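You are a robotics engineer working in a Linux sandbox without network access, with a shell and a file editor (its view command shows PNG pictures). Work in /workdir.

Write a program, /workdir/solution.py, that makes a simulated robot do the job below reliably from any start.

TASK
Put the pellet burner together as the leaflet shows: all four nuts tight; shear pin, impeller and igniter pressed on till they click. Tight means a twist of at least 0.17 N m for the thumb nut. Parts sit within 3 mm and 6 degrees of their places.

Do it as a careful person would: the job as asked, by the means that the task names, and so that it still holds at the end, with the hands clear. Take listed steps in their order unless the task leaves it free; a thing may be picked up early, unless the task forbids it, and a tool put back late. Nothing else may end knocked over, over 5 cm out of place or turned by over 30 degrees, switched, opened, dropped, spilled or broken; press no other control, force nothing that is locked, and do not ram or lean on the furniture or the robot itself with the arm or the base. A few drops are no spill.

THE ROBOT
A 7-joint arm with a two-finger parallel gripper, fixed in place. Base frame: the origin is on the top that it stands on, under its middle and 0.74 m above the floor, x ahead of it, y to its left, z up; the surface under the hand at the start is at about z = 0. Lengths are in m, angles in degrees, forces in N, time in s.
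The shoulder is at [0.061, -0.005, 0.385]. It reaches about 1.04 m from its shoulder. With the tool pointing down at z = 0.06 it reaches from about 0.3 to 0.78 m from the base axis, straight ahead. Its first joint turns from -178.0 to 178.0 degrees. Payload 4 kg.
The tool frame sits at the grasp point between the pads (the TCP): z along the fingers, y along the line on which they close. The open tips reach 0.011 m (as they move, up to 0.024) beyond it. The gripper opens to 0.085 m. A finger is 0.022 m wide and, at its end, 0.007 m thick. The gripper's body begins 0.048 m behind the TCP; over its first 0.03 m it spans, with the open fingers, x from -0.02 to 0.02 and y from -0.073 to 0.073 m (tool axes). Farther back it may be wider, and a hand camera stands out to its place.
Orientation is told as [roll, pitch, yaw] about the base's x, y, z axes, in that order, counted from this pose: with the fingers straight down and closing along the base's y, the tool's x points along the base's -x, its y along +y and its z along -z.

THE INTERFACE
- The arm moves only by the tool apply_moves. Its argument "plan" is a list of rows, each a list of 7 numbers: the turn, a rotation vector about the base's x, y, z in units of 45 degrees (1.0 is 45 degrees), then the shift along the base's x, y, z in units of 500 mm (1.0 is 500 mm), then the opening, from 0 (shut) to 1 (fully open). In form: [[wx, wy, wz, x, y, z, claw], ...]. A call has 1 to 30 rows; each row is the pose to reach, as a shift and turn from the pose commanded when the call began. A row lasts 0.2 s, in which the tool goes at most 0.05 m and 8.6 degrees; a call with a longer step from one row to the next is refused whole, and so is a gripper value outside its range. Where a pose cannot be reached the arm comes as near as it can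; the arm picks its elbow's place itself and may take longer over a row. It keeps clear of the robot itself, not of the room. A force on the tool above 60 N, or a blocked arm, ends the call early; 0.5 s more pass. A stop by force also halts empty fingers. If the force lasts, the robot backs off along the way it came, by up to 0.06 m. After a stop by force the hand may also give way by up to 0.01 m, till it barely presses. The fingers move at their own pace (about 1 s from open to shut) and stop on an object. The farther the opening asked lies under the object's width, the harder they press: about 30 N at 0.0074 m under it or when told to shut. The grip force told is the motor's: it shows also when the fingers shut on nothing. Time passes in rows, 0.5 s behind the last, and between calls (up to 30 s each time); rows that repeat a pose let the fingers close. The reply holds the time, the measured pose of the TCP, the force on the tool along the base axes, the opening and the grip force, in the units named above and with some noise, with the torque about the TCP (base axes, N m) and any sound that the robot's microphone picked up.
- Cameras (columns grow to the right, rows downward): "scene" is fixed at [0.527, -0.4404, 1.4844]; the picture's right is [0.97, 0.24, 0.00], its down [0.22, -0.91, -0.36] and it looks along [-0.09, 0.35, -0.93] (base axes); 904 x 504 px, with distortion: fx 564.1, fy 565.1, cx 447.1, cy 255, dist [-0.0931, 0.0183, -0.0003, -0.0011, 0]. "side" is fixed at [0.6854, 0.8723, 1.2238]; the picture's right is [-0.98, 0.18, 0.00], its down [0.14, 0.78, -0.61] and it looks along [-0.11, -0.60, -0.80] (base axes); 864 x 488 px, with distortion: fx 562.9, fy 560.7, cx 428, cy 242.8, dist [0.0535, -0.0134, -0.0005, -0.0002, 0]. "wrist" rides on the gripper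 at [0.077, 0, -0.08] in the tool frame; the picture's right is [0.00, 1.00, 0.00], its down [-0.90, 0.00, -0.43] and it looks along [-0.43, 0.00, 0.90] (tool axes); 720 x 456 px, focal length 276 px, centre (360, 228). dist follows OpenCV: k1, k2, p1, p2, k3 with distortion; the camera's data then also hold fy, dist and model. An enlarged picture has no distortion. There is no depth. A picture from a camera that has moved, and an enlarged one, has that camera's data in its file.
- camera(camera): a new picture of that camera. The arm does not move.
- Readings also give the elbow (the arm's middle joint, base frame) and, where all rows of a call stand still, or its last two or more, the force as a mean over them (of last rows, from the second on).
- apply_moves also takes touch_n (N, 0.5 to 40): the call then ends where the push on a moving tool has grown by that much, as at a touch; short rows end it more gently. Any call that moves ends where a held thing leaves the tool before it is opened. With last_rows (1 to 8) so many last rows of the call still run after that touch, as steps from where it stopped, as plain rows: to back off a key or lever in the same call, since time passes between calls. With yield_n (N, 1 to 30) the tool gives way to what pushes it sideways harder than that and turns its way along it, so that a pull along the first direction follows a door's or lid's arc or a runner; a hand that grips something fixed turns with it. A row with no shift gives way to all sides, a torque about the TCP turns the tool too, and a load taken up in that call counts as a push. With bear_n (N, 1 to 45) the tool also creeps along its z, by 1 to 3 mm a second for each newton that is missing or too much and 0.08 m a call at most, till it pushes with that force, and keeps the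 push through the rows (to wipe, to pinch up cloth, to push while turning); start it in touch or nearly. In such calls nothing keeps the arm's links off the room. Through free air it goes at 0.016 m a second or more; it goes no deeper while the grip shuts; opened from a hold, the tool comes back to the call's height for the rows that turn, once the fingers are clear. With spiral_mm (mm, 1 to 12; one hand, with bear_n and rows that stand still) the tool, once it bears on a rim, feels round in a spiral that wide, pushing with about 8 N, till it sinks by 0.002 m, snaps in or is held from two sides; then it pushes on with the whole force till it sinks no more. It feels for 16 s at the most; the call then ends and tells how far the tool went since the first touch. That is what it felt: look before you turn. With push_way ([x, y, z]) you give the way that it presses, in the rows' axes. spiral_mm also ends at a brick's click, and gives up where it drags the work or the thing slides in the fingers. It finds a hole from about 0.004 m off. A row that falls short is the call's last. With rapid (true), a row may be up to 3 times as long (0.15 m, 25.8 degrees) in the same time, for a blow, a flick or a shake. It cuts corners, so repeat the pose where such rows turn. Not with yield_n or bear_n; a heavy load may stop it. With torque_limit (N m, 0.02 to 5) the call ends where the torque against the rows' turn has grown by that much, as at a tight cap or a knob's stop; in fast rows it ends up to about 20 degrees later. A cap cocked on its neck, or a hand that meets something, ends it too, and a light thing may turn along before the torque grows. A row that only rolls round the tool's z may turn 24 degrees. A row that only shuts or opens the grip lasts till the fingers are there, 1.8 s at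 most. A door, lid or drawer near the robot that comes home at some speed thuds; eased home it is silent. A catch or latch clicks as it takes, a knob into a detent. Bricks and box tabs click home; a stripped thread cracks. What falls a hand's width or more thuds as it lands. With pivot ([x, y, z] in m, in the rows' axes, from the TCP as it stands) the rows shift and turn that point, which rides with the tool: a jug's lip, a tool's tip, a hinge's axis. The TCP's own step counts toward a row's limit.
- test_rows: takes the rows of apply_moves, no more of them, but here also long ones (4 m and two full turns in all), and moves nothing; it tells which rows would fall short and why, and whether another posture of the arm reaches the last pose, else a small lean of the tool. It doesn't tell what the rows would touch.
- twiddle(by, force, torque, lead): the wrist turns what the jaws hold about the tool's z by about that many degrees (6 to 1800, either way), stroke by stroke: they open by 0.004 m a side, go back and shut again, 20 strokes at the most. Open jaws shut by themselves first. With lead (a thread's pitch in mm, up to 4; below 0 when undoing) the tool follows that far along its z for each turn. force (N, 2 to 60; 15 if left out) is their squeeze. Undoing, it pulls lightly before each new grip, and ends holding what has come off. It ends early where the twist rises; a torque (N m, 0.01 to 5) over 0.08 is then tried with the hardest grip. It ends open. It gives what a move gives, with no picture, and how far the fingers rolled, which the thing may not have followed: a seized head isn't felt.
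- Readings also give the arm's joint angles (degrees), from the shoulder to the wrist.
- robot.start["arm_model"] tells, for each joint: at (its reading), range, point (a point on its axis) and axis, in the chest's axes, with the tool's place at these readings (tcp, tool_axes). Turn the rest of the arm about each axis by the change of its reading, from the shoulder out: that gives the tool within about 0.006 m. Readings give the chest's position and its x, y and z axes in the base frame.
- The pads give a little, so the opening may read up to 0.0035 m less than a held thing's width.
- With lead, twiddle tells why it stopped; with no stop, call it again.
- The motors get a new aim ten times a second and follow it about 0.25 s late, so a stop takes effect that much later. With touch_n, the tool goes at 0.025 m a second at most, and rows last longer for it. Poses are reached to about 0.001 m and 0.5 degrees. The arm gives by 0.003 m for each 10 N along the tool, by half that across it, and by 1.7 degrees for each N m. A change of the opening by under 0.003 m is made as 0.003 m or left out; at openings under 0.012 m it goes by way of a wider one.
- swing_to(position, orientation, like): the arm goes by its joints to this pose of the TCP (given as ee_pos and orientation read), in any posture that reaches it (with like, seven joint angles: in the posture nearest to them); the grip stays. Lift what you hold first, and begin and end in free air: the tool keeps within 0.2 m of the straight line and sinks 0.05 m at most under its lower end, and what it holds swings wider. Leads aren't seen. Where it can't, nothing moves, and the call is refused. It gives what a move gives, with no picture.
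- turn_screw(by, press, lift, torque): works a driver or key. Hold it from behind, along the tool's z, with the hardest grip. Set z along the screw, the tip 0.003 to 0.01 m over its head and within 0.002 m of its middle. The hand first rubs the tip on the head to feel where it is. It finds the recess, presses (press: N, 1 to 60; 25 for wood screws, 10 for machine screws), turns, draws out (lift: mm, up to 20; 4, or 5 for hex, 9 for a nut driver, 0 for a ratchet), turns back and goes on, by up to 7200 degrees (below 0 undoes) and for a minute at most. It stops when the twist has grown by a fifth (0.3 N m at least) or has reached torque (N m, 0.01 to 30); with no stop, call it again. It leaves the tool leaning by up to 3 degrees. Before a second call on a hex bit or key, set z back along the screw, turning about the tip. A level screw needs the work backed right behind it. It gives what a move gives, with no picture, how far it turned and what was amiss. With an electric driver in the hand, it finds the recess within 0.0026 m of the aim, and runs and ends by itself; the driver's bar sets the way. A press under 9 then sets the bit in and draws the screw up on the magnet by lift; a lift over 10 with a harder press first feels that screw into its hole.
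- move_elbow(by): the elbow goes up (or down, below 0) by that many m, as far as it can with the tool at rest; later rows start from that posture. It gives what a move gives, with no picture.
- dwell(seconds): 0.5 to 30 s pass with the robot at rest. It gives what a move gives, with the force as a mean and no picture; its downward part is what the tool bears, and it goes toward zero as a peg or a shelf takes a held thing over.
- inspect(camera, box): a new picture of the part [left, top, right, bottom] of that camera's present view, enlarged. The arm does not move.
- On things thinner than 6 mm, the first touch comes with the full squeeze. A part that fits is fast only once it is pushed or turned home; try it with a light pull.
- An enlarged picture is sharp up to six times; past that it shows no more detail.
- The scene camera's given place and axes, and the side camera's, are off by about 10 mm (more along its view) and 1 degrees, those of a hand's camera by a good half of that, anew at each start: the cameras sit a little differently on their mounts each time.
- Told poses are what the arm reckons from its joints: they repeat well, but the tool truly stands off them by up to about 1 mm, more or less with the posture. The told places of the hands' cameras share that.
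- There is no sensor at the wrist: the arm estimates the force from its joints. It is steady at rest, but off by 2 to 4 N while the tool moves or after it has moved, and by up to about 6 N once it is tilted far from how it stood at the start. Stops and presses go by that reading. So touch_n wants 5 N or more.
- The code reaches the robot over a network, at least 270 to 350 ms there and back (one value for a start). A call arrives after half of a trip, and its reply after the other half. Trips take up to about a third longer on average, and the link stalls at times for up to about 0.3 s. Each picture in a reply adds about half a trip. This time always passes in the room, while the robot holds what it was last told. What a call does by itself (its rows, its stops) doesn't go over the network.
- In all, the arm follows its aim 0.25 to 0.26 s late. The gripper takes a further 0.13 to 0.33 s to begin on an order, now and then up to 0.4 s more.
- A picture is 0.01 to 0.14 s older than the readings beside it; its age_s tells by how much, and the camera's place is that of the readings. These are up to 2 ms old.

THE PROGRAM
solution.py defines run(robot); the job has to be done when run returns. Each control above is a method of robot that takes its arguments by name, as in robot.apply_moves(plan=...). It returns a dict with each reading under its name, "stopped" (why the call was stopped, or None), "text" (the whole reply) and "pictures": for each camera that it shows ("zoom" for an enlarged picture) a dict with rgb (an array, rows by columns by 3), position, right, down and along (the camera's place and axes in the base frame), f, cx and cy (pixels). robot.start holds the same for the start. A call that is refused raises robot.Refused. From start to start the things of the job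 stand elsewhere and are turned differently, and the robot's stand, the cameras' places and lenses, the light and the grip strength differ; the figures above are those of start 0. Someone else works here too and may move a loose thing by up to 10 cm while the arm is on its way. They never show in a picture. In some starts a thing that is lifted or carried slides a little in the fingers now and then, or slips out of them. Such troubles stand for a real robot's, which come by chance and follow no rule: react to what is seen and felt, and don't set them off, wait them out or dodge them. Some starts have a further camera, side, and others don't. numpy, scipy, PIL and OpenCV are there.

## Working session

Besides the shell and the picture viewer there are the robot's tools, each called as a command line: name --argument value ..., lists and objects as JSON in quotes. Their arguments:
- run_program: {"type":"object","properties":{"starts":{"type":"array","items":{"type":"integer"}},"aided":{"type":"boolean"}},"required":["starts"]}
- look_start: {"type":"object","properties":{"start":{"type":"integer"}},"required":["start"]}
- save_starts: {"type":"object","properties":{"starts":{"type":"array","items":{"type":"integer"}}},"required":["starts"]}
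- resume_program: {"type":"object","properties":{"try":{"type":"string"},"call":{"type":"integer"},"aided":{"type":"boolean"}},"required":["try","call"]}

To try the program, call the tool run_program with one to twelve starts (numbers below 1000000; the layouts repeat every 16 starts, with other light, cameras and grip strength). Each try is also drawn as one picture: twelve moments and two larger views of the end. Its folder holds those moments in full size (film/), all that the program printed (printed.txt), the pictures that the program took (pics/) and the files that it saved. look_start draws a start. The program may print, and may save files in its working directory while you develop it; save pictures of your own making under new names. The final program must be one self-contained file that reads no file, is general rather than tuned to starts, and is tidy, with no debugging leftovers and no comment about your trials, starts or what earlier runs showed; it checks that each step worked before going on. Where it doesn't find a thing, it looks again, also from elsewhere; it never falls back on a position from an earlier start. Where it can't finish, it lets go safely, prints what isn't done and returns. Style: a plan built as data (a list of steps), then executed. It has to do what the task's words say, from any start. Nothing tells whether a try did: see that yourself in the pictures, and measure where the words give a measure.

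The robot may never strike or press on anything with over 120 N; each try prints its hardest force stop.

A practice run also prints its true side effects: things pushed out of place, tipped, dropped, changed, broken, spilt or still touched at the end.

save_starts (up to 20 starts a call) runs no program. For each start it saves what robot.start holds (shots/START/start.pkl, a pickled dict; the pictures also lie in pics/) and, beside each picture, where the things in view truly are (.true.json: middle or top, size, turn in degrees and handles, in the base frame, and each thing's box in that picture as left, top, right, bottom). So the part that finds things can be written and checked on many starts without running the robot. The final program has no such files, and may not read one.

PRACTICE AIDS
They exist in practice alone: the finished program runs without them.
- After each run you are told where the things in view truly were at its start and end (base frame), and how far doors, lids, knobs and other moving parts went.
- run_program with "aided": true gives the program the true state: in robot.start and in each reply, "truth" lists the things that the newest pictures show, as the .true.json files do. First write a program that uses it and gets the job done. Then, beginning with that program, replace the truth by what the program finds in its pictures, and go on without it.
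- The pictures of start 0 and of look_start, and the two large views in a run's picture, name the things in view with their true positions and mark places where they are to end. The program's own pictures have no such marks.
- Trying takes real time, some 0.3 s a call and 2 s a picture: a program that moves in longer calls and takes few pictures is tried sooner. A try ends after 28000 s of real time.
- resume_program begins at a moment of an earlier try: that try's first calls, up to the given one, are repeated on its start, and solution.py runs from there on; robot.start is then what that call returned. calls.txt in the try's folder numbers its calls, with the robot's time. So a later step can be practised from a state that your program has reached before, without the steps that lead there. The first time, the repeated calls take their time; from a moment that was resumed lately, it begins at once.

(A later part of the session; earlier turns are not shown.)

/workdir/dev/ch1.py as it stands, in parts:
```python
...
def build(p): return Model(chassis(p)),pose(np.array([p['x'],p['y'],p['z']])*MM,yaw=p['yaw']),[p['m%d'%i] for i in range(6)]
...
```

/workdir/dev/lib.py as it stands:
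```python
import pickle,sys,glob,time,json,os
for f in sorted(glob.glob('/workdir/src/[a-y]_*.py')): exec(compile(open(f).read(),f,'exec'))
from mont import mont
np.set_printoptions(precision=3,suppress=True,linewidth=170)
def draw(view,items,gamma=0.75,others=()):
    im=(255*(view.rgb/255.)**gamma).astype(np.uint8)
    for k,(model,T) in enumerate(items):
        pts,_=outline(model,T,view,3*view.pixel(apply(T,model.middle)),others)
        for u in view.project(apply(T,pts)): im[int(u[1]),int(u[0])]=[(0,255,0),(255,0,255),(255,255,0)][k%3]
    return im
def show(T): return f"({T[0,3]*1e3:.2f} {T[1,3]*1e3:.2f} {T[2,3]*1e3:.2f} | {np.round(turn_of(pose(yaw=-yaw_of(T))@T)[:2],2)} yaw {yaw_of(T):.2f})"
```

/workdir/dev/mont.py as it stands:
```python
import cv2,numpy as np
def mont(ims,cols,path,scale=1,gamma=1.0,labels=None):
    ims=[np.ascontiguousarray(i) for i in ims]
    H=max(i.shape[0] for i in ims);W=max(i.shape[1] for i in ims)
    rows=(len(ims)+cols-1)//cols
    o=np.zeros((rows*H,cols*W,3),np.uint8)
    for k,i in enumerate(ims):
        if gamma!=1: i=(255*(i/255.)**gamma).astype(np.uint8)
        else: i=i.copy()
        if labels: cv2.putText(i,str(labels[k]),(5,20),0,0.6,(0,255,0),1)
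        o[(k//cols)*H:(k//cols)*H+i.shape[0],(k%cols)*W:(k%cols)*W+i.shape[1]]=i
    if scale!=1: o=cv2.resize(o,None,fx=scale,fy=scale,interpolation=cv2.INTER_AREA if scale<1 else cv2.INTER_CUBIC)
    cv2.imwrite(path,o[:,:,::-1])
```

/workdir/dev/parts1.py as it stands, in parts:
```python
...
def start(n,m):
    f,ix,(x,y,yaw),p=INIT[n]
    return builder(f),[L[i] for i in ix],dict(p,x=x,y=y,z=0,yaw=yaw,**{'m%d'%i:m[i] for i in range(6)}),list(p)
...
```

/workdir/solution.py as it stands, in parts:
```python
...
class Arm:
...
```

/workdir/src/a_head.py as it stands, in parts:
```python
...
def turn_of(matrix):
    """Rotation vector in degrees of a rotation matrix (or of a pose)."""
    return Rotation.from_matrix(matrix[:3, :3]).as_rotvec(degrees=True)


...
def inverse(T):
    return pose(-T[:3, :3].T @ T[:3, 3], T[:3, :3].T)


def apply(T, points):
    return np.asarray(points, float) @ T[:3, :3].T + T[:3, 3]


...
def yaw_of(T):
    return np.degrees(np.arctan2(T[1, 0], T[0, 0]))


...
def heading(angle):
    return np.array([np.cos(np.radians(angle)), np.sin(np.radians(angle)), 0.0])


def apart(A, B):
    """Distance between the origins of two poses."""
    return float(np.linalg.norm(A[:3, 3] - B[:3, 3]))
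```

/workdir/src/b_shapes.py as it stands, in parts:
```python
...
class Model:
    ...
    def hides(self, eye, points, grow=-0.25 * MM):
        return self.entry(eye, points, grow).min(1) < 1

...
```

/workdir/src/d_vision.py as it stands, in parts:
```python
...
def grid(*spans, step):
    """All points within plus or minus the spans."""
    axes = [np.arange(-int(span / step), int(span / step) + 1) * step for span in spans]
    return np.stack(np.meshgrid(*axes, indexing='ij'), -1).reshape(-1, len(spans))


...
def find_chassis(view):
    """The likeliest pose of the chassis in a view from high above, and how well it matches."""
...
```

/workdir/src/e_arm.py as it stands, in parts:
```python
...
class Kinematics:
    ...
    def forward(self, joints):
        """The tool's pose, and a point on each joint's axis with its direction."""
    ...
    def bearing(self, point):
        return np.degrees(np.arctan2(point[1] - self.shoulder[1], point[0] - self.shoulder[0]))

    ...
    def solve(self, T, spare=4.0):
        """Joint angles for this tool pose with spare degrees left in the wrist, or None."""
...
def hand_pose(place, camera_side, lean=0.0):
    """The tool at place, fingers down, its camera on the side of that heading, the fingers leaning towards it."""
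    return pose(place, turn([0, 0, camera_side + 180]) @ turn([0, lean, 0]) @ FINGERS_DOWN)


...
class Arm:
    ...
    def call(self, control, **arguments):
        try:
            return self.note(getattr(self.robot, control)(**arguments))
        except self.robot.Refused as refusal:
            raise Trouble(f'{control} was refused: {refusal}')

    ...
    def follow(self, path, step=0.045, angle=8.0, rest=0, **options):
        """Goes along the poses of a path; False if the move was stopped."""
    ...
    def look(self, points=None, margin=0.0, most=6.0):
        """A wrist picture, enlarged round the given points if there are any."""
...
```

View /workdir/start0/pics/000_scene.png

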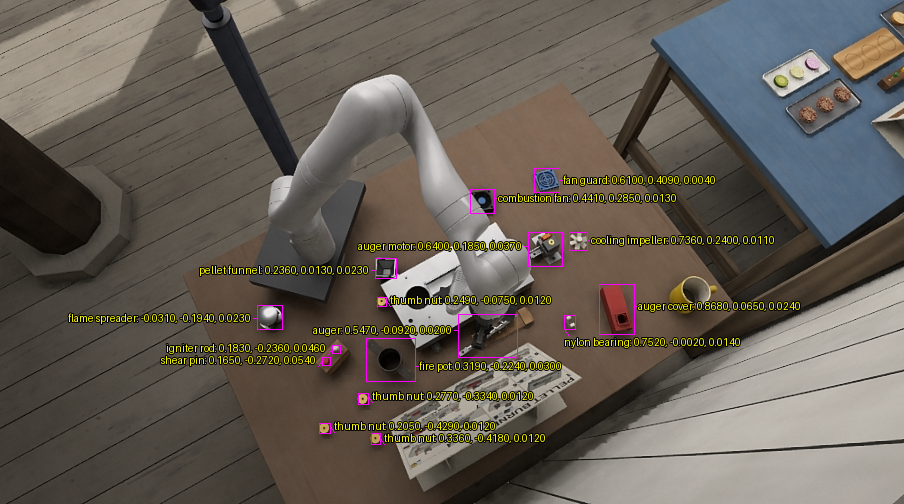

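```bash
cd /workdir; cat dev/base.py; ls runs/002_start0 runs/002_start0/pics runs/004_start1 | head -80; ls shots/0 shots/0/pics; cat shots/0/pics/000_scene.true.json | head -c 2500; ls pics
```

```text
import numpy as np, cv2, pickle, time
from scipy.spatial.transform import Rotation as Rot
R0=np.diag([-1.,1.,-1.])
def rot_of(o): return Rot.from_euler('xyz',o,degrees=True).as_matrix()@R0
def ori_of(R): return Rot.from_matrix(R@R0.T).as_euler('xyz',degrees=True)
def down(yaw): return rot_of([0,0,yaw])
CAM=np.array([0.077,0,-0.08]); CAX=np.array([[0,1,0],[-0.9021,0,-0.4316],[-0.4316,0,0.9021]]).T
def look_pose(eye,target,up):
    """tool pose with the wrist camera at eye looking at target; up = picture's up"""
    a=np.array(target,float)-eye; a/=np.linalg.norm(a)
    d=-np.array(up,float); d-=a*(a@d); d/=np.linalg.norm(d)
    r=np.cross(d,a)
    R=np.stack([r,d,a],1)@CAX.T
    return np.array(eye)-R@CAM,R
class Arm:
    def __init__(s,robot):
        s.r=robot; s.last=robot.start; s.sync(); s.g=min(1,s.last['grip_width']/0.085)
    def sync(s):
        s.p=np.array(s.last['ee_pos']); s.R=rot_of(s.last['orientation'])
    def move(s,p=None,R=None,g=None,step=0.045,astep=8,hold=0,**kw):
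        p=s.p if p is None else np.array(p,float); R=s.R if R is None else R; g=s.g if g is None else g
        while True:
            d=p-s.p; w=Rot.from_matrix(R@s.R.T).as_rotvec(degrees=True)
            n=max(1,int(np.ceil(max(np.linalg.norm(d)/step,np.linalg.norm(w)/astep))))
            m=min(n,30-hold)
            rows=[list(w*k/n/45)+list(d*k/n/0.5)+[g] for k in range(1,m+1)]
            if m==n: rows+=[rows[-1]]*hold
            s.last=s.r.apply_moves(plan=[[float(v) for v in r] for r in rows],**kw); s.g=g
            if s.last['stopped']:
                print('STOP',s.last['stopped']); s.sync(); return s.last
            s.p=s.p+d*m/n; s.R=Rot.from_rotvec(w*m/n,degrees=True).as_matrix()@s.R
            if m==n: return s.last
    def swing(s,p,R,**kw):
        s.last=s.r.swing_to(position=[float(v) for v in p],orientation=[float(v) for v in ori_of(R)],**kw); s.sync(); return s.last
runs/002_start0:
calls.txt
film
film.png
pics
printed.txt
solution.py

runs/002_start0/pics:
000_scene.json
000_scene.png
000_side.json
000_side.png
000_wrist.json
000_wrist.png
002_wrist.json
002_wrist.png
003_zoom.json
003_zoom.png
004_zoom.json
004_zoom.png
005_zoom.json
005_zoom.png
006_zoom.json
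006_zoom.png
007_zoom.json
007_zoom.png
008_zoom.json
008_zoom.png
010_zoom.json
010_zoom.png
011_zoom.json
011_zoom.png
012_zoom.json
012_zoom.png
013_zoom.json
013_zoom.png
014_zoom.json
014_zoom.png
015_zoom.json
015_zoom.png

runs/004_start1:
calls.txt
film
film.png
log.pkl
pics
printed.txt
solution.py
shots/0:
pics
start.pkl

shots/0/pics:
000_scene.json
000_scene.png
000_scene.true.json
000_side.json
000_side.png
000_side.true.json
000_wrist.json
000_wrist.png
000_wrist.true.json
{"time_s": 0.0, "things": [{"name": "fire pot", "centre": [0.319, -0.224, 0.03], "size": [0.062, 0.148, 0.059], "yaw": 66.0, "tilt": 0, "foot_top_z": [0.0, 0.059], "box": [366, 338, 415, 381]}, {"name": "flame spreader", "centre": [-0.031, -0.194, 0.023], "size": [0.062, 0.062, 0.046], "yaw": 45.0, "tilt": 0, "foot_top_z": [0.0, 0.046], "box": [257, 305, 282, 329]}, {"name": "combustion fan", "centre": [0.441, 0.285, 0.013], "size": [0.06, 0.06, 0.025], "yaw": -157.0, "tilt": 0, "foot_top_z": [0.0, 0.025], "box": [470, 189, 494, 213]}, {"name": "fan guard", "centre": [0.61, 0.409, 0.004], "size": [0.06, 0.06, 0.008], "yaw": -59.0, "tilt": 0, "foot_top_z": [0.0, 0.008], "box": [534, 168, 559, 192]}, {"name": "auger motor", "centre": [0.64, 0.185, 0.037], "size": [0.078, 0.092, 0.074], "yaw": -135.0, "tilt": 0, "foot_top_z": [0.0, 0.074], "box": [528, 232, 562, 266]}, {"name": "nylon bearing", "centre": [0.752, -0.002, 0.014], "size": [0.012, 0.03, 0.028], "yaw": -143.0, "tilt": 0, "foot_top_z": [0.0, 0.028], "box": [564, 315, 575, 329]}, {"name": "auger", "centre": [0.547, -0.092, 0.02], "size": [0.187, 0.028, 0.028], "yaw": 50.0, "tilt": 0, "foot_top_z": [0.006, 0.034], "box": [458, 314, 517, 357]}, {"name": "auger cover", "centre": [0.868, 0.065, 0.024], "size": [0.124, 0.049, 0.047], "yaw":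 116.0, "tilt": 0, "foot_top_z": [0.0, 0.047], "box": [599, 284, 634, 334]}, {"name": "pellet funnel", "centre": [0.236, 0.013, 0.023], "size": [0.052, 0.052, 0.046], "yaw": -77.0, "tilt": 0, "foot_top_z": [0.0, 0.046], "box": [375, 258, 396, 278]}, {"name": "thumb nut", "centre": [0.336, -0.418, 0.012], "size": [0.025, 0.025, 0.023], "yaw": -100.0, "tilt": 0, "foot_top_z": [0.0, 0.023], "box": [371, 433, 380, 444]}, {"name": "thumb nut", "centre": [0.277, -0.334, 0.012], "size": [0.025, 0.025, 0.023], "yaw": -35.0, "tilt": 0, "foot_top_z": [0.0, 0.023], "box": [358, 393, 368, 404]}, {"name": "thumb nut", "centre": [0.249, -0.075, 0.012], "size": [0.025, 0.025, 0.023], "yaw": 116.0, "tilt": 0, "foot_top_z": [0.0, 0.023], "box": [377, 297, 386, 306]}, {"name": "thumb nut", "centre": [0.205, -0.429, 0.012], "size": [0.025, 0.025, 0.023], "yaw": -177.0, "tilt": 0, "foot_top_z": [0.0, 0.023], "box": [319, 423, 330, 433]}, {"name": "igniter rod", "centre": [0.183, -0.236, 0.046], "size": [0.017, 0.017, 0.076], "yaw": -116.0, "tilt": 0, "foot_top_z": [0.008, 0.084], "box": [332, 345, 340, 353]}, {"name": "cooling impeller", "centre": [0.736, 0.24, 0.011], "size": [0.052, 0.0
```

```bash
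cd /workdir/dev; python -c "
from lib import *
s=pickle.load(open('../shots/0/start.pkl','rb'))
print(s['arm_model']['range']); print(s.keys())
for k in range(16):
    s=pickle.load(open(f'../shots/{k}/start.pkl','rb')); print(k,s['ee_pos'],s['orientation'],s['joint angles'],list(s['pictures']))
L=pickle.load(open('../runs/005_start1/log.pkl','rb'))
for l in L[:40]: print(l['name'],np.round(l['p'],3),np.round(l['o']),np.round(l['q']))
"; head -30 ../runs/005_start1/calls.txt; cat ../runs/002_start0/pics/003_zoom.json
```

```text
[[-175.0, 175.0], [-126.0, 126.0], [-175.0, 175.0], [2.0, 145.0], [-175.0, 175.0], [-117.0, 117.0], [-175.0, 175.0]]
dict_keys(['stopped', 'text', 't', 'ee_pos', 'orientation', 'force', 'moment', 'grip_width', 'grip_force', 'joint angles', 'elbow', 'chest position', 'chest axes', 'pictures', 'arm_model'])
0 [0.5258, -0.1374, 0.3516] [0.1, 0.0, 0.0] [14.3, 32.4, 51.7, 83.4, -25.7, 76.5, -141.0] ['scene', 'wrist', 'side']
1 [0.3256, -0.3958, 0.2969] [-0.1, -0.1, 0.0] [-54.1, 28.2, 3.3, 90.1, -1.8, 61.6, -122.1] ['scene', 'wrist', 'side']
2 [0.4308, 0.1593, 0.3728] [0.0, 0.1, -0.1] [-7.4, 19.9, -41.6, 94.2, 13.7, 71.3, 143.0] ['scene', 'wrist', 'side']
3 [0.5225, -0.2961, 0.3076] [-0.1, 0.1, 0.0] [-18.6, 38.2, 26.3, 73.2, -16.6, 72.4, -135.0] ['scene', 'wrist', 'side']
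4 [0.1307, -0.4625, 0.3115] [0.1, 0.0, 0.0] [-78.9, 26.3, 3.9, 90.3, -2.0, 63.5, -96.8] ['scene', 'wrist', 'side']
5 [0.246, -0.3571, 0.3029] [0.0, -0.1, 0.0] [-59.2, 19.1, 4.6, 103.7, -1.8, 57.3, -115.5] ['scene', 'wrist', 'side']
6 [0.567, 0.1418, 0.3792] [0.0, 0.0, 0.0] [-9.1, 39.4, -50.2, 68.0, 29.3, 85.0, 143.5] ['scene', 'wrist', 'side']
7 [0.2622, -0.4548, 0.312] [0.0, -0.1, 0.0] [-64.7, 29.9, 2.4, 84.1, -1.4, 65.9, -112.6] ['scene', 'wrist', 'side']
8 [0.0719, -0.454, 0.3174] [0.0, 0.0, 0.0] [-86.2, 24.3, 3.6, 92.5, -1.7, 63.3, -89.8] ['scene', 'wrist', 'side']
9 [0.453, -0.1397, 0.3474] [0.0, 0.0, 0.0] [17.8, 23.1, 53.1, 97.4, -19.6, 69.4, -139.9] ['scene', 'wrist', 'side']
10 [0.3641, 0.4247, 0.2903] [0.0, -0.1, -0.1] [50.1, 34.6, -7.0, 80.5, 4.4, 65.1, 122.2] ['scene', 'wrist', 'side']
11 [0.3175, -0.4064, 0.2865] [0.0, 0.0, 0.0] [-55.7, 29.5, 3.2, 90.1, -1.8, 60.5, -120.6] ['scene', 'wrist', 'side']
12 [0.533, -0.1056, 0.3649] [-0.1, 0.0, 0.1] [17.7, 31.3, 50.7, 82.0, -24.2, 78.1, -146.1] ['scene', 'wrist', 'side']
13 [0.4073, -0.3344, 0.3751] [0.0, 0.0, 0.0] [-37.7, 25.0, 9.9, 80.2, -4.3, 75.2, -132.2] ['scene', 'wrist', 'side']
14 [0.0386, -0.4581, 0.3535] [0.0, 0.0, 0.0] [-90.1, 22.8, 3.9, 87.6, -1.6, 69.6, -85.7] ['scene', 'wrist', 'side']
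15 [-0.0457, -0.4574, 0.3781] [0.0, 0.0, -0.1] [-99.2, 23.2, 6.0, 82.3, -2.5, 74.7, -74.7] ['scene', 'wrist', 'side']
trough [ 0.361 -0.029  0.141] [  0.  -0. 180.] [ -6.  30.   0. 133.   0.  18.   5.]
trough [ 0.282 -0.128  0.132] [ 0. -0. 90.] [-31.  29.  -1. 141.   0.  10. -60.]
trough [0.332 0.057 0.133] [  -0.   -0. -120.] [ 11.  30.  -1. 138.   2.  12.  46.]
trough [ 0.36  -0.154  0.14 ] [  -0.   -0. -180.] [-27.  32.   0. 126.  -0.  22.  28.]
trough [ 0.282 -0.253  0.132] [ 0.  0. 90.] [-47.  33.   2. 127.  -3.  20. -39.]
trough [ 0.332 -0.069  0.132] [   0.   -0. -120.] [-15.  30.  -1. 137.   2.  13.  73.]
studs [ 0.384 -0.268  0.162] [ -0.  -0. 130.] [-39.  35.   1. 110.  -2.  35.  -9.]
studs [ 0.314 -0.268  0.161] [ -0.  -0. 130.] [-46.  31.   1. 120.  -2.  29.  -1.]
fstuds [ 0.424 -0.136  0.182] [ -0.  -0. 130.] [-20.  30.   1. 115.  -1.  35. -28.]
pegs [0.346 0.142 0.165] [  -0.    0. -130.] [ 25.  27.  -1. 129.   0.  24.  24.]
pot [ 0.036 -0.232  0.191] [ 0.  0. 90.] [-93.  15.   3. 142.  -2.  23.   8.]
pot [ 0.036 -0.448  0.125] [-0. -0. 90.] [-92.  42.   2. 106.  -2.  33.   5.]
pot [ 0.212 -0.347  0.125] [ -0.   0. 150.] [-67.  37.  -0. 119.   0.  24.  36.]
pot [-0.042 -0.338  0.148] [-0.  0. 50.] [-105.   32.    2.  124.   -4.   24.  -19.]
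auger [ 0.51  -0.111  0.139] [ 0. -0. 20.] [ -13.   41.    2.  102.   -2.   37. -143.]
auger [ 0.423 -0.142  0.139] [ 0. -0. 20.] [ -22.   36.   -1.  117.    1.   28. -139.]
auger [ 0.535 -0.181  0.139] [ 0.  0. 40.] [ -20.   45.    2.   93.   -2.   42. -118.]
auger [ 0.46  -0.235  0.137] [ 0.  0. 20.] [ -29.   41.    2.  102.   -2.   36. -128.]
auger [ 0.522 -0.366  0.128] [  0.  -0. 110.] [-38.  54.   1.  74.  -1.  52. -31.]
spreader [ 0.29  -0.567  0.124] [ 0.  0. 80.] [-67.  57.   2.  68.  -2.  55. -31.]
spreader [ 0.154 -0.496  0.124] [ 0. -0. 45.] [-78.  46.   3.  94.  -3.  40. -53.]
stand [ 0.462 -0.392  0.175] [ 0.  0. 30.] [ -43.   47.    1.   79.   -1.   54. -105.]
stand [ 0.268 -0.513  0.135] [ 0.  0. 33.] [-66.  50.   2.  83.  -2.  48. -78.]
stand [ 0.539 -0.481  0.135] [  0.   0. 160.] [-45.  66.   0.  45.  -0.  69.  25.]
1 7.3 s swing_to
2 9.0 s apply_moves
3 9.4 s inspect
4 11.1 s apply_moves
5 15.6 s swing_to
6 17.2 s apply_moves
7 17.6 s inspect
8 19.2 s apply_moves
9 25.7 s swing_to
10 27.4 s apply_moves
11 27.9 s inspect
12 29.5 s apply_moves
13 32.3 s swing_to
14 34.0 s apply_moves
15 34.4 s inspect
16 36.1 s apply_moves
17 40.5 s swing_to
18 42.2 s apply_moves
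19 42.6 s inspect
20 44.3 s apply_moves
21 51.2 s swing_to
22 52.9 s apply_moves
23 53.3 s inspect
24 55.2 s apply_moves
25 60.5 s swing_to
26 62.0 s apply_moves
27 62.3 s inspect
28 63.8 s apply_moves
29 65.2 s swing_to
30 66.7 s apply_moves
{"position": [0.3895, -0.0943, 0.3811], "right": [0.7245, 0.6893, 0.0041], "down": [0.4844, -0.5133, 0.7084], "along": [0.4904, -0.5113, -0.7058], "f": 1383.3, "cx": -283.9, "cy": -65.1, "age_s": 0.092}
```

```bash
cd /workdir; cat > dev/build.sh <<'EOF'
#!/bin/bash
# usage: build.sh [extra dev file ...]   concatenates src/[a-y]_*.py (+ extras) into solution.py
cd /workdir
python - "$@" <<'PY'
import glob,sys
files=sorted(glob.glob('src/[a-y]_*.py'))+sys.argv[1:]
open('solution.py','w').write('\n\n\n'.join(open(f).read().strip('\n') for f in files)+'\n')
PY
python -m py_compile solution.py && wc -l solution.py
EOF
chmod +x dev/build.sh
cat > dev/z_survey.py <<'EOF'
def route(arm, goal):
    k = arm.kinematics
    a, b = k.solve(arm.tool, 0), k.solve(goal)
    return [k.forward(a + s * (b - a))[0] for s in np.linspace(0, 1, 13)[1:-1]] + [goal]


def run(robot):
    import time
    t0 = time.time()
    arm = Arm(robot)
    k = arm.kinematics
    def station(bearing, r):
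        return hand_pose(k.shoulder * [1, 1, 0] + r * heading(bearing) + 0.48 * UP, bearing, 25.5)
    T = station(0, 0.32)
    arm.call('swing_to', position=[float(v) for v in T[:3, 3]],
             orientation=[float(v) for v in Rotation.from_matrix(T[:3, :3] @ FINGERS_DOWN).as_euler('xyz', degrees=True)],
             like=[float(v) for v in k.solve(T)])
    arm.follow([T], rest=1)
    view = arm.look()
    chassis, score = find_chassis(view)
    print('CHASSIS', chassis[:3, 3].round(4), round(yaw_of(chassis), 1), round(score, 2), arm.reply['joint angles'], round(time.time() - t0, 1))
    spots = apply(chassis, grid(0.62, 0.38, 0, step=0.04) - [0, 0.02, 0.04])
    r = np.linalg.norm(spots[:, :2] - k.shoulder[:2], axis=1)
    spots = spots[(r > 0.13) & (r < 0.98) & (spots[:, 0] > -0.12)]
    options = [station(b, r) for b in range(-100, 101, 10) for r in (0.22, 0.32, 0.44, 0.56)]
    options = [T for T in options if k.solve(T) is not None and apply(inverse(chassis), T[:3, 3])[1] < 0.2
               and abs(apply(inverse(chassis), T[:3, 3])[0]) < 0.55]
    def covers(T):
        C = T @ WRIST_CAMERA
        q = apply(inverse(C), spots)
        u, v = q[:, 0] / q[:, 2], q[:, 1] / q[:, 2]
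        return (abs(u) < 0.75) & (v > -0.7) & (v < 0.2) & ~CHASSIS.hides(apply(inverse(chassis), C[:3, 3]), apply(inverse(chassis), spots))
    def tiles():
        for x in (85, 360):
            for y in (0, 130):
                robot.inspect(camera='wrist', box=[x, y, x + 276, y + 175])
    tiles()
    left = ~covers(T)
    for n in range(3):
        T = max(options, key=lambda T: (covers(T) & left).sum())
        left &= ~covers(T)
        arm.follow(route(arm, T), rest=1)
        print('station', T[:3, 3].round(3), left.sum(), len(left), apart(arm.tool, T).__round__(4), arm.reply['joint angles'], arm.stopped)
        arm.look()
        tiles()
    b = k.bearing(chassis[:3, 3])
    for side, z in ((-100, 0.27), (0, 0.2), (100, 0.22)):
        for out in np.arange(0, 0.1, 0.01):
            T = hand_pose(chassis[:3, 3] * [1, 1, 0] + z * UP + out * heading(b), b + side)
            if k.solve(T) is not None:
                break
        arm.follow(route(arm, T), rest=1)
        print('calib', T[:3, 3].round(3), (1e3 * (arm.tool[:3, 3] - T[:3, 3])).round(1), turn_of(arm.tool @ inverse(T)).round(2), arm.reply['joint angles'], arm.stopped)
        arm.look()
    print('T', arm.reply['t'], time.time() - t0)
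EOF
dev/build.sh dev/z_survey.py
```

```text
747 solution.py
```

run_program --starts '[0,1,2,3]' --aided true

```text
start 0: the program ran to its end; ended at 46 s after 31 calls; force stops 0; side effects: none; picture: runs/006_start0/film.png
truly, at the start (base frame, m): fire pot middle [0.319, -0.224, 0.03], turned 66.0 degrees; flame spreader middle [-0.031, -0.194, 0.023], turned 45.0 degrees; combustion fan middle [0.441, 0.285, 0.013], turned -157.0 degrees; fan guard middle [0.61, 0.409, 0.004], turned -59.0 degrees; auger motor middle [0.64, 0.185, 0.037], turned -135.0 degrees; nylon bearing middle [0.752, -0.002, 0.014], turned -143.0 degrees; auger middle [0.547, -0.092, 0.02], turned 50.0 degrees; auger cover middle [0.868, 0.065, 0.024], turned 116.0 degrees; pellet funnel middle [0.236, 0.013, 0.023], turned -77.0 degrees; thumb nut middle [0.336, -0.418, 0.012], turned -100.0 degrees; thumb nut middle [0.277, -0.334, 0.012], turned -35.0 degrees; thumb nut middle [0.249, -0.075, 0.012], turned 116.0 degrees; thumb nut middle [0.205, -0.429, 0.012], turned -177.0 degrees; igniter rod middle [0.183, -0.236, 0.046], turned -116.0 degrees; cooling impeller middle [0.736, 0.24, 0.011], turned 152.0 degrees; shear pin middle [0.165, -0.272, 0.054], turned -116.0 degrees
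truly, at the end (base frame, m): fire pot middle [0.319, -0.224, 0.03], turned 66.0 degrees; flame spreader middle [-0.031, -0.194, 0.023], turned 45.0 degrees; combustion fan middle [0.441, 0.285, 0.013], turned -157.0 degrees; fan guard middle [0.61, 0.409, 0.004], turned -59.0 degrees; auger motor middle [0.64, 0.185, 0.037], turned -135.0 degrees; nylon bearing middle [0.752, -0.002, 0.014], turned -143.0 degrees; auger middle [0.547, -0.092, 0.02], turned 50.0 degrees; auger cover middle [0.868, 0.065, 0.024], turned 116.0 degrees; pellet funnel middle [0.236, 0.013, 0.023], turned -77.0 degrees; thumb nut middle [0.336, -0.418, 0.012], turned -100.0 degrees; thumb nut middle [0.277, -0.334, 0.012], turned -35.0 degrees; thumb nut middle [0.249, -0.075, 0.012], turned 116.0 degrees; thumb nut middle [0.205, -0.429, 0.012], turned -177.0 degrees; igniter rod middle [0.183, -0.236, 0.046], turned -116.0 degrees; cooling impeller middle [0.736, 0.24, 0.011], turned 152.0 degrees; shear pin middle [0.165, -0.272, 0.054], turned -116.0 degrees
CHASSIS [0.4324 0.0155 0.06  ] -134.7 0.76 [0.1, -17.4, 0.5, 112.1, -0.3, 59.9, 0.3] 14.5
station [0.545 0.28  0.48 ] 231 534 0.0011 [19.5, 16.3, -14.3, 79.9, 5.9, 58.7, -4.3] None
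station [ 0.098 -0.217  0.48 ] 122 534 0.0004 [-29.2, -37.0, 14.5, 119.3, 24.5, 76.5, -39.0] None
station [0.229 0.142 0.48 ] 77 534 0.0007 [29.0, -33.1, -3.1, 119.1, -5.4, 68.5, 8.9] None
calib [0.432 0.016 0.27 ] [-0.2 -0.7  0. ] [ 0.21  0.07 -0.07] [-0.1, 18.6, -2.6, 112.0, 0.9, 49.5, -100.6] None
calib [0.432 0.016 0.2  ] [ 0.3  0.  -0.3] [0.09 0.2  0.23] [-16.6, 29.1, -25.4, 116.5, 19.3, 38.6, -18.7] None
calib [0.432 0.016 0.22 ] [ 0.2  0.3 -0.2] [ 0.16 -0.27 -0.07] [-35.7, 35.5, -54.6, 115.0, 38.5, 49.2, 61.8] None
T 45.8 61.444202184677124

start 1: the program ran to its end; ended at 48 s after 31 calls; force stops 0; side effects: none; picture: runs/006_start1/film.png
truly, at the start (base frame, m): fire pot middle [0.036, -0.246, 0.03], turned 167.0 degrees; flame spreader middle [0.334, -0.316, 0.023], turned -80.0 degrees; combustion fan middle [0.318, 0.178, 0.013], turned 154.0 degrees; fan guard middle [0.199, 0.242, 0.004], turned -38.0 degrees; auger motor middle [0.286, 0.384, 0.037], turned -172.0 degrees; nylon bearing middle [0.418, 0.265, 0.014], turned 170.0 degrees; auger middle [0.457, -0.184, 0.019], turned -68.0 degrees; auger cover middle [0.504, 0.235, 0.024], turned 89.0 degrees; pellet funnel middle [0.472, -0.331, 0.023], turned 145.0 degrees; thumb nut middle [0.148, -0.398, 0.012], turned -54.0 degrees; thumb nut middle [0.212, -0.468, 0.012], turned 137.0 degrees; thumb nut middle [0.257, -0.626, 0.012], turned -51.0 degrees; thumb nut middle [0.345, -0.613, 0.012], turned 51.0 degrees; igniter rod middle [0.385, -0.414, 0.046], turned -57.0 degrees; cooling impeller middle [0.34, 0.282, 0.011], turned -151.0 degrees; shear pin middle [0.407, -0.447, 0.054], turned -57.0 degrees
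truly, at the end (base frame, m): fire pot middle [0.036, -0.246, 0.03], turned 167.0 degrees; flame spreader middle [0.334, -0.316, 0.023], turned -80.0 degrees; combustion fan middle [0.318, 0.178, 0.013], turned 154.0 degrees; fan guard middle [0.199, 0.242, 0.004], turned -38.0 degrees; auger motor middle [0.286, 0.384, 0.037], turned -172.0 degrees; nylon bearing middle [0.418, 0.265, 0.014], turned 170.0 degrees; auger middle [0.457, -0.184, 0.019], turned -68.0 degrees; auger cover middle [0.504, 0.235, 0.024], turned 89.0 degrees; pellet funnel middle [0.472, -0.331, 0.023], turned 145.0 degrees; thumb nut middle [0.148, -0.398, 0.012], turned -54.0 degrees; thumb nut middle [0.212, -0.468, 0.012], turned 137.0 degrees; thumb nut middle [0.257, -0.626, 0.012], turned -51.0 degrees; thumb nut middle [0.345, -0.613, 0.012], turned 51.0 degrees; igniter rod middle [0.385, -0.414, 0.046], turned -57.0 degrees; cooling impeller middle [0.34, 0.282, 0.011], turned -151.0 degrees; shear pin middle [0.407, -0.447, 0.054], turned -57.0 degrees
CHASSIS [ 0.2959 -0.0812  0.06  ] -89.8 0.74 [-0.8, -17.4, -0.2, 112.2, -0.4, 59.9, 0.9] 13.5
station [ 0.116 -0.315  0.48 ] 224 557 0.0006 [-20.5, -25.8, 33.4, 113.6, 27.4, 66.1, -32.8] None
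station [0.135 0.207 0.48 ] 101 557 0.0007 [48.3, -33.1, -6.5, 118.6, -10.8, 70.1, 16.9] None
station [ 0.135 -0.207  0.48 ] 78 557 0.0007 [-19.3, -37.1, 14.5, 119.5, 24.5, 76.5, -39.0] None
calib [ 0.296 -0.081  0.27 ] [ 0.  -0.2 -0.1] [ 0.16  0.49 -0.12] [-7.9, 4.2, 12.2, 131.6, -1.1, 44.8, -98.2] None
calib [ 0.296 -0.081  0.2  ] [ 0.4 -0.5 -0.5] [ 0.19 -0.06  0.08] [-23.2, 15.3, -4.1, 138.4, 1.9, 26.3, -1.4] None
calib [ 0.296 -0.081  0.22 ] [-0.3  0.   0.4] [ 0.13 -0.43 -0.32] [-45.6, 13.8, -30.3, 136.3, 12.7, 32.0, 85.9] None
T 47.1 63.30245590209961

start 2: the program ran to its end; ended at 45 s after 31 calls; force stops 0; side effects: none; picture: runs/006_start2/film.png
truly, at the start (base frame, m): fire pot middle [0.329, -0.349, 0.03], turned 47.0 degrees; flame spreader middle [0.678, -0.314, 0.023], turned 11.0 degrees; combustion fan middle [0.143, 0.265, 0.013], turned -143.0 degrees; fan guard middle [-0.003, 0.3, 0.004], turned 54.0 degrees; auger motor middle [0.355, 0.45, 0.037], turned 173.0 degrees; nylon bearing middle [0.037, 0.235, 0.014], turned -168.0 degrees; auger middle [0.481, 0.125, 0.019], turned 132.0 degrees; auger cover middle [0.107, 0.365, 0.024], turned 57.0 degrees; pellet funnel middle [0.639, -0.08, 0.023], turned 108.0 degrees; thumb nut middle [0.512, -0.14, 0.012], turned 72.0 degrees; thumb nut middle [0.473, -0.417, 0.012], turned -150.0 degrees; thumb nut middle [0.573, -0.118, 0.012], turned 142.0 degrees; thumb nut middle [0.782, -0.127, 0.012], turned 8.0 degrees; igniter rod middle [0.474, -0.263, 0.046], turned -53.0 degrees; cooling impeller middle [0.313, 0.273, 0.011], turned -39.0 degrees; shear pin middle [0.499, -0.295, 0.054], turned -53.0 degrees
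truly, at the end (base frame, m): fire pot middle [0.329, -0.349, 0.03], turned 47.0 degrees; flame spreader middle [0.678, -0.314, 0.023], turned 11.0 degrees; combustion fan middle [0.143, 0.265, 0.013], turned -143.0 degrees; fan guard middle [-0.003, 0.3, 0.004], turned 54.0 degrees; auger motor middle [0.355, 0.45, 0.037], turned 173.0 degrees; nylon bearing middle [0.037, 0.235, 0.014], turned -168.0 degrees; auger middle [0.481, 0.125, 0.019], turned 132.0 degrees; auger cover middle [0.107, 0.365, 0.024], turned 57.0 degrees; pellet funnel middle [0.639, -0.08, 0.023], turned 108.0 degrees; thumb nut middle [0.512, -0.14, 0.012], turned 72.0 degrees; thumb nut middle [0.473, -0.417, 0.012], turned -150.0 degrees; thumb nut middle [0.573, -0.118, 0.012], turned 142.0 degrees; thumb nut middle [0.782, -0.127, 0.012], turned 8.0 degrees; igniter rod middle [0.474, -0.263, 0.046], turned -53.0 degrees; cooling impeller middle [0.313, 0.273, 0.011], turned -39.0 degrees; shear pin middle [0.499, -0.295, 0.054], turned -53.0 degrees
CHASSIS [0.3376 0.0073 0.06  ] -45.5 0.74 [-0.2, -17.6, 0.5, 112.4, -0.5, 59.6, 0.5] 13.9
station [0.022 0.217 0.48 ] 204 512 0.0192 [46.6, -35.1, -14.0, 118.3, -23.4, 75.4, 37.7] None
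station [ 0.441 -0.22   0.48 ] 122 512 0.0011 [-13.9, -1.1, 15.8, 99.5, 0.6, 56.0, -0.2] None
station [ 0.201 -0.169  0.48 ] 75 512 0.0006 [-24.8, -33.6, 7.6, 119.0, 12.8, 70.5, -19.9] None
calib [0.338 0.007 0.27 ] [0.5 0.2 0.7] [-0.33 -0.15  0.09] [1.1, 7.6, -0.7, 127.3, 0.5, 45.0, -100.6] None
calib [0.338 0.007 0.2  ] [0.  0.2 0.3] [-0.    0.2  -0.22] [-13.2, 19.0, -18.0, 133.1, 11.7, 29.5, -12.7] None
calib [0.338 0.007 0.22 ] [ 0.8 -0.6 -0.7] [-0.08 -0.12  0.18] [-38.0, 22.3, -49.6, 130.9, 28.4, 37.6, 69.2] None
T 44.5 61.31391954421997

start 3: the program ran to its end; ended at 48 s after 32 calls; force stops 0; side effects: none; picture: runs/006_start3/film.png
truly, at the start (base frame, m): fire pot middle [0.227, -0.445, 0.03], turned 100.0 degrees; flame spreader middle [0.314, -0.665, 0.023], turned -114.0 degrees; combustion fan middle [0.204, 0.088, 0.013], turned -63.0 degrees; fan guard middle [0.243, 0.322, 0.004], turned 108.0 degrees; auger motor middle [0.385, 0.131, 0.037], turned 29.0 degrees; nylon bearing middle [0.469, 0.283, 0.014], turned 81.0 degrees; auger middle [0.465, -0.53, 0.014], turned -93.0 degrees; auger cover middle [0.54, 0.191, 0.024], turned 75.0 degrees; pellet funnel middle [0.375, -0.481, 0.023], turned 49.0 degrees; thumb nut middle [0.143, -0.265, 0.012], turned -160.0 degrees; thumb nut middle [0.339, -0.38, 0.012], turned 37.0 degrees; thumb nut middle [0.09, -0.225, 0.012], turned -173.0 degrees; thumb nut middle [0.036, -0.349, 0.012], turned 85.0 degrees; igniter rod middle [0.222, -0.588, 0.046], turned -121.0 degrees; cooling impeller middle [0.451, 0.015, 0.011], turned -137.0 degrees; shear pin middle [0.201, -0.622, 0.054], turned -121.0 degrees
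truly, at the end (base frame, m): fire pot middle [0.227, -0.445, 0.03], turned 100.0 degrees; flame spreader middle [0.314, -0.665, 0.023], turned -114.0 degrees; combustion fan middle [0.204, 0.088, 0.013], turned -63.0 degrees; fan guard middle [0.243, 0.322, 0.004], turned 108.0 degrees; auger motor middle [0.385, 0.131, 0.037], turned 29.0 degrees; nylon bearing middle [0.469, 0.283, 0.014], turned 81.0 degrees; auger middle [0.465, -0.53, 0.014], turned -93.0 degrees; auger cover middle [0.54, 0.191, 0.024], turned 75.0 degrees; pellet funnel middle [0.375, -0.481, 0.023], turned 49.0 degrees; thumb nut middle [0.143, -0.265, 0.012], turned -160.0 degrees; thumb nut middle [0.339, -0.38, 0.012], turned 37.0 degrees; thumb nut middle [0.09, -0.225, 0.012], turned -173.0 degrees; thumb nut middle [0.036, -0.349, 0.012], turned 85.0 degrees; igniter rod middle [0.222, -0.588, 0.046], turned -121.0 degrees; cooling impeller middle [0.451, 0.015, 0.011], turned -137.0 degrees; shear pin middle [0.201, -0.622, 0.054], turned -121.0 degrees
CHASSIS [ 0.2971 -0.1759  0.06  ] -89.7 0.69 [0.4, -17.5, 0.5, 112.3, 0.1, 59.8, 0.0] 14.5
station [ 0.21  -0.413  0.48 ] 208 557 0.0015 [-31.5, -2.0, 37.7, 100.0, 1.8, 55.7, -1.1] None
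station [0.135 0.207 0.48 ] 123 557 0.0007 [35.1, -34.3, -10.0, 118.7, -17.0, 72.2, 27.1] None
station [ 0.022 -0.217  0.48 ] 74 557 0.0007 [-31.0, -40.2, 17.4, 119.4, 31.5, 83.7, -53.2] None
calib [ 0.297 -0.176  0.27 ] [ 0.2 -0.4 -0.9] [ 0.21  0.06 -0.01] [-6.1, 10.8, 35.9, 125.5, -8.8, 46.3, -88.9] None
calib [ 0.297 -0.176  0.2  ] [ 0.5  0.1 -0.1] [ 0.18  0.24 -0.11] [-28.7, 19.4, 10.2, 130.8, -6.7, 30.5, 7.5] None
calib [ 0.297 -0.176  0.22 ] [ 0.  -0.3  0.2] [0.13 0.27 0.29] [-50.0, 17.4, -16.2, 128.6, 8.4, 35.2, 91.3] None
T 47.6 62.19155526161194
```

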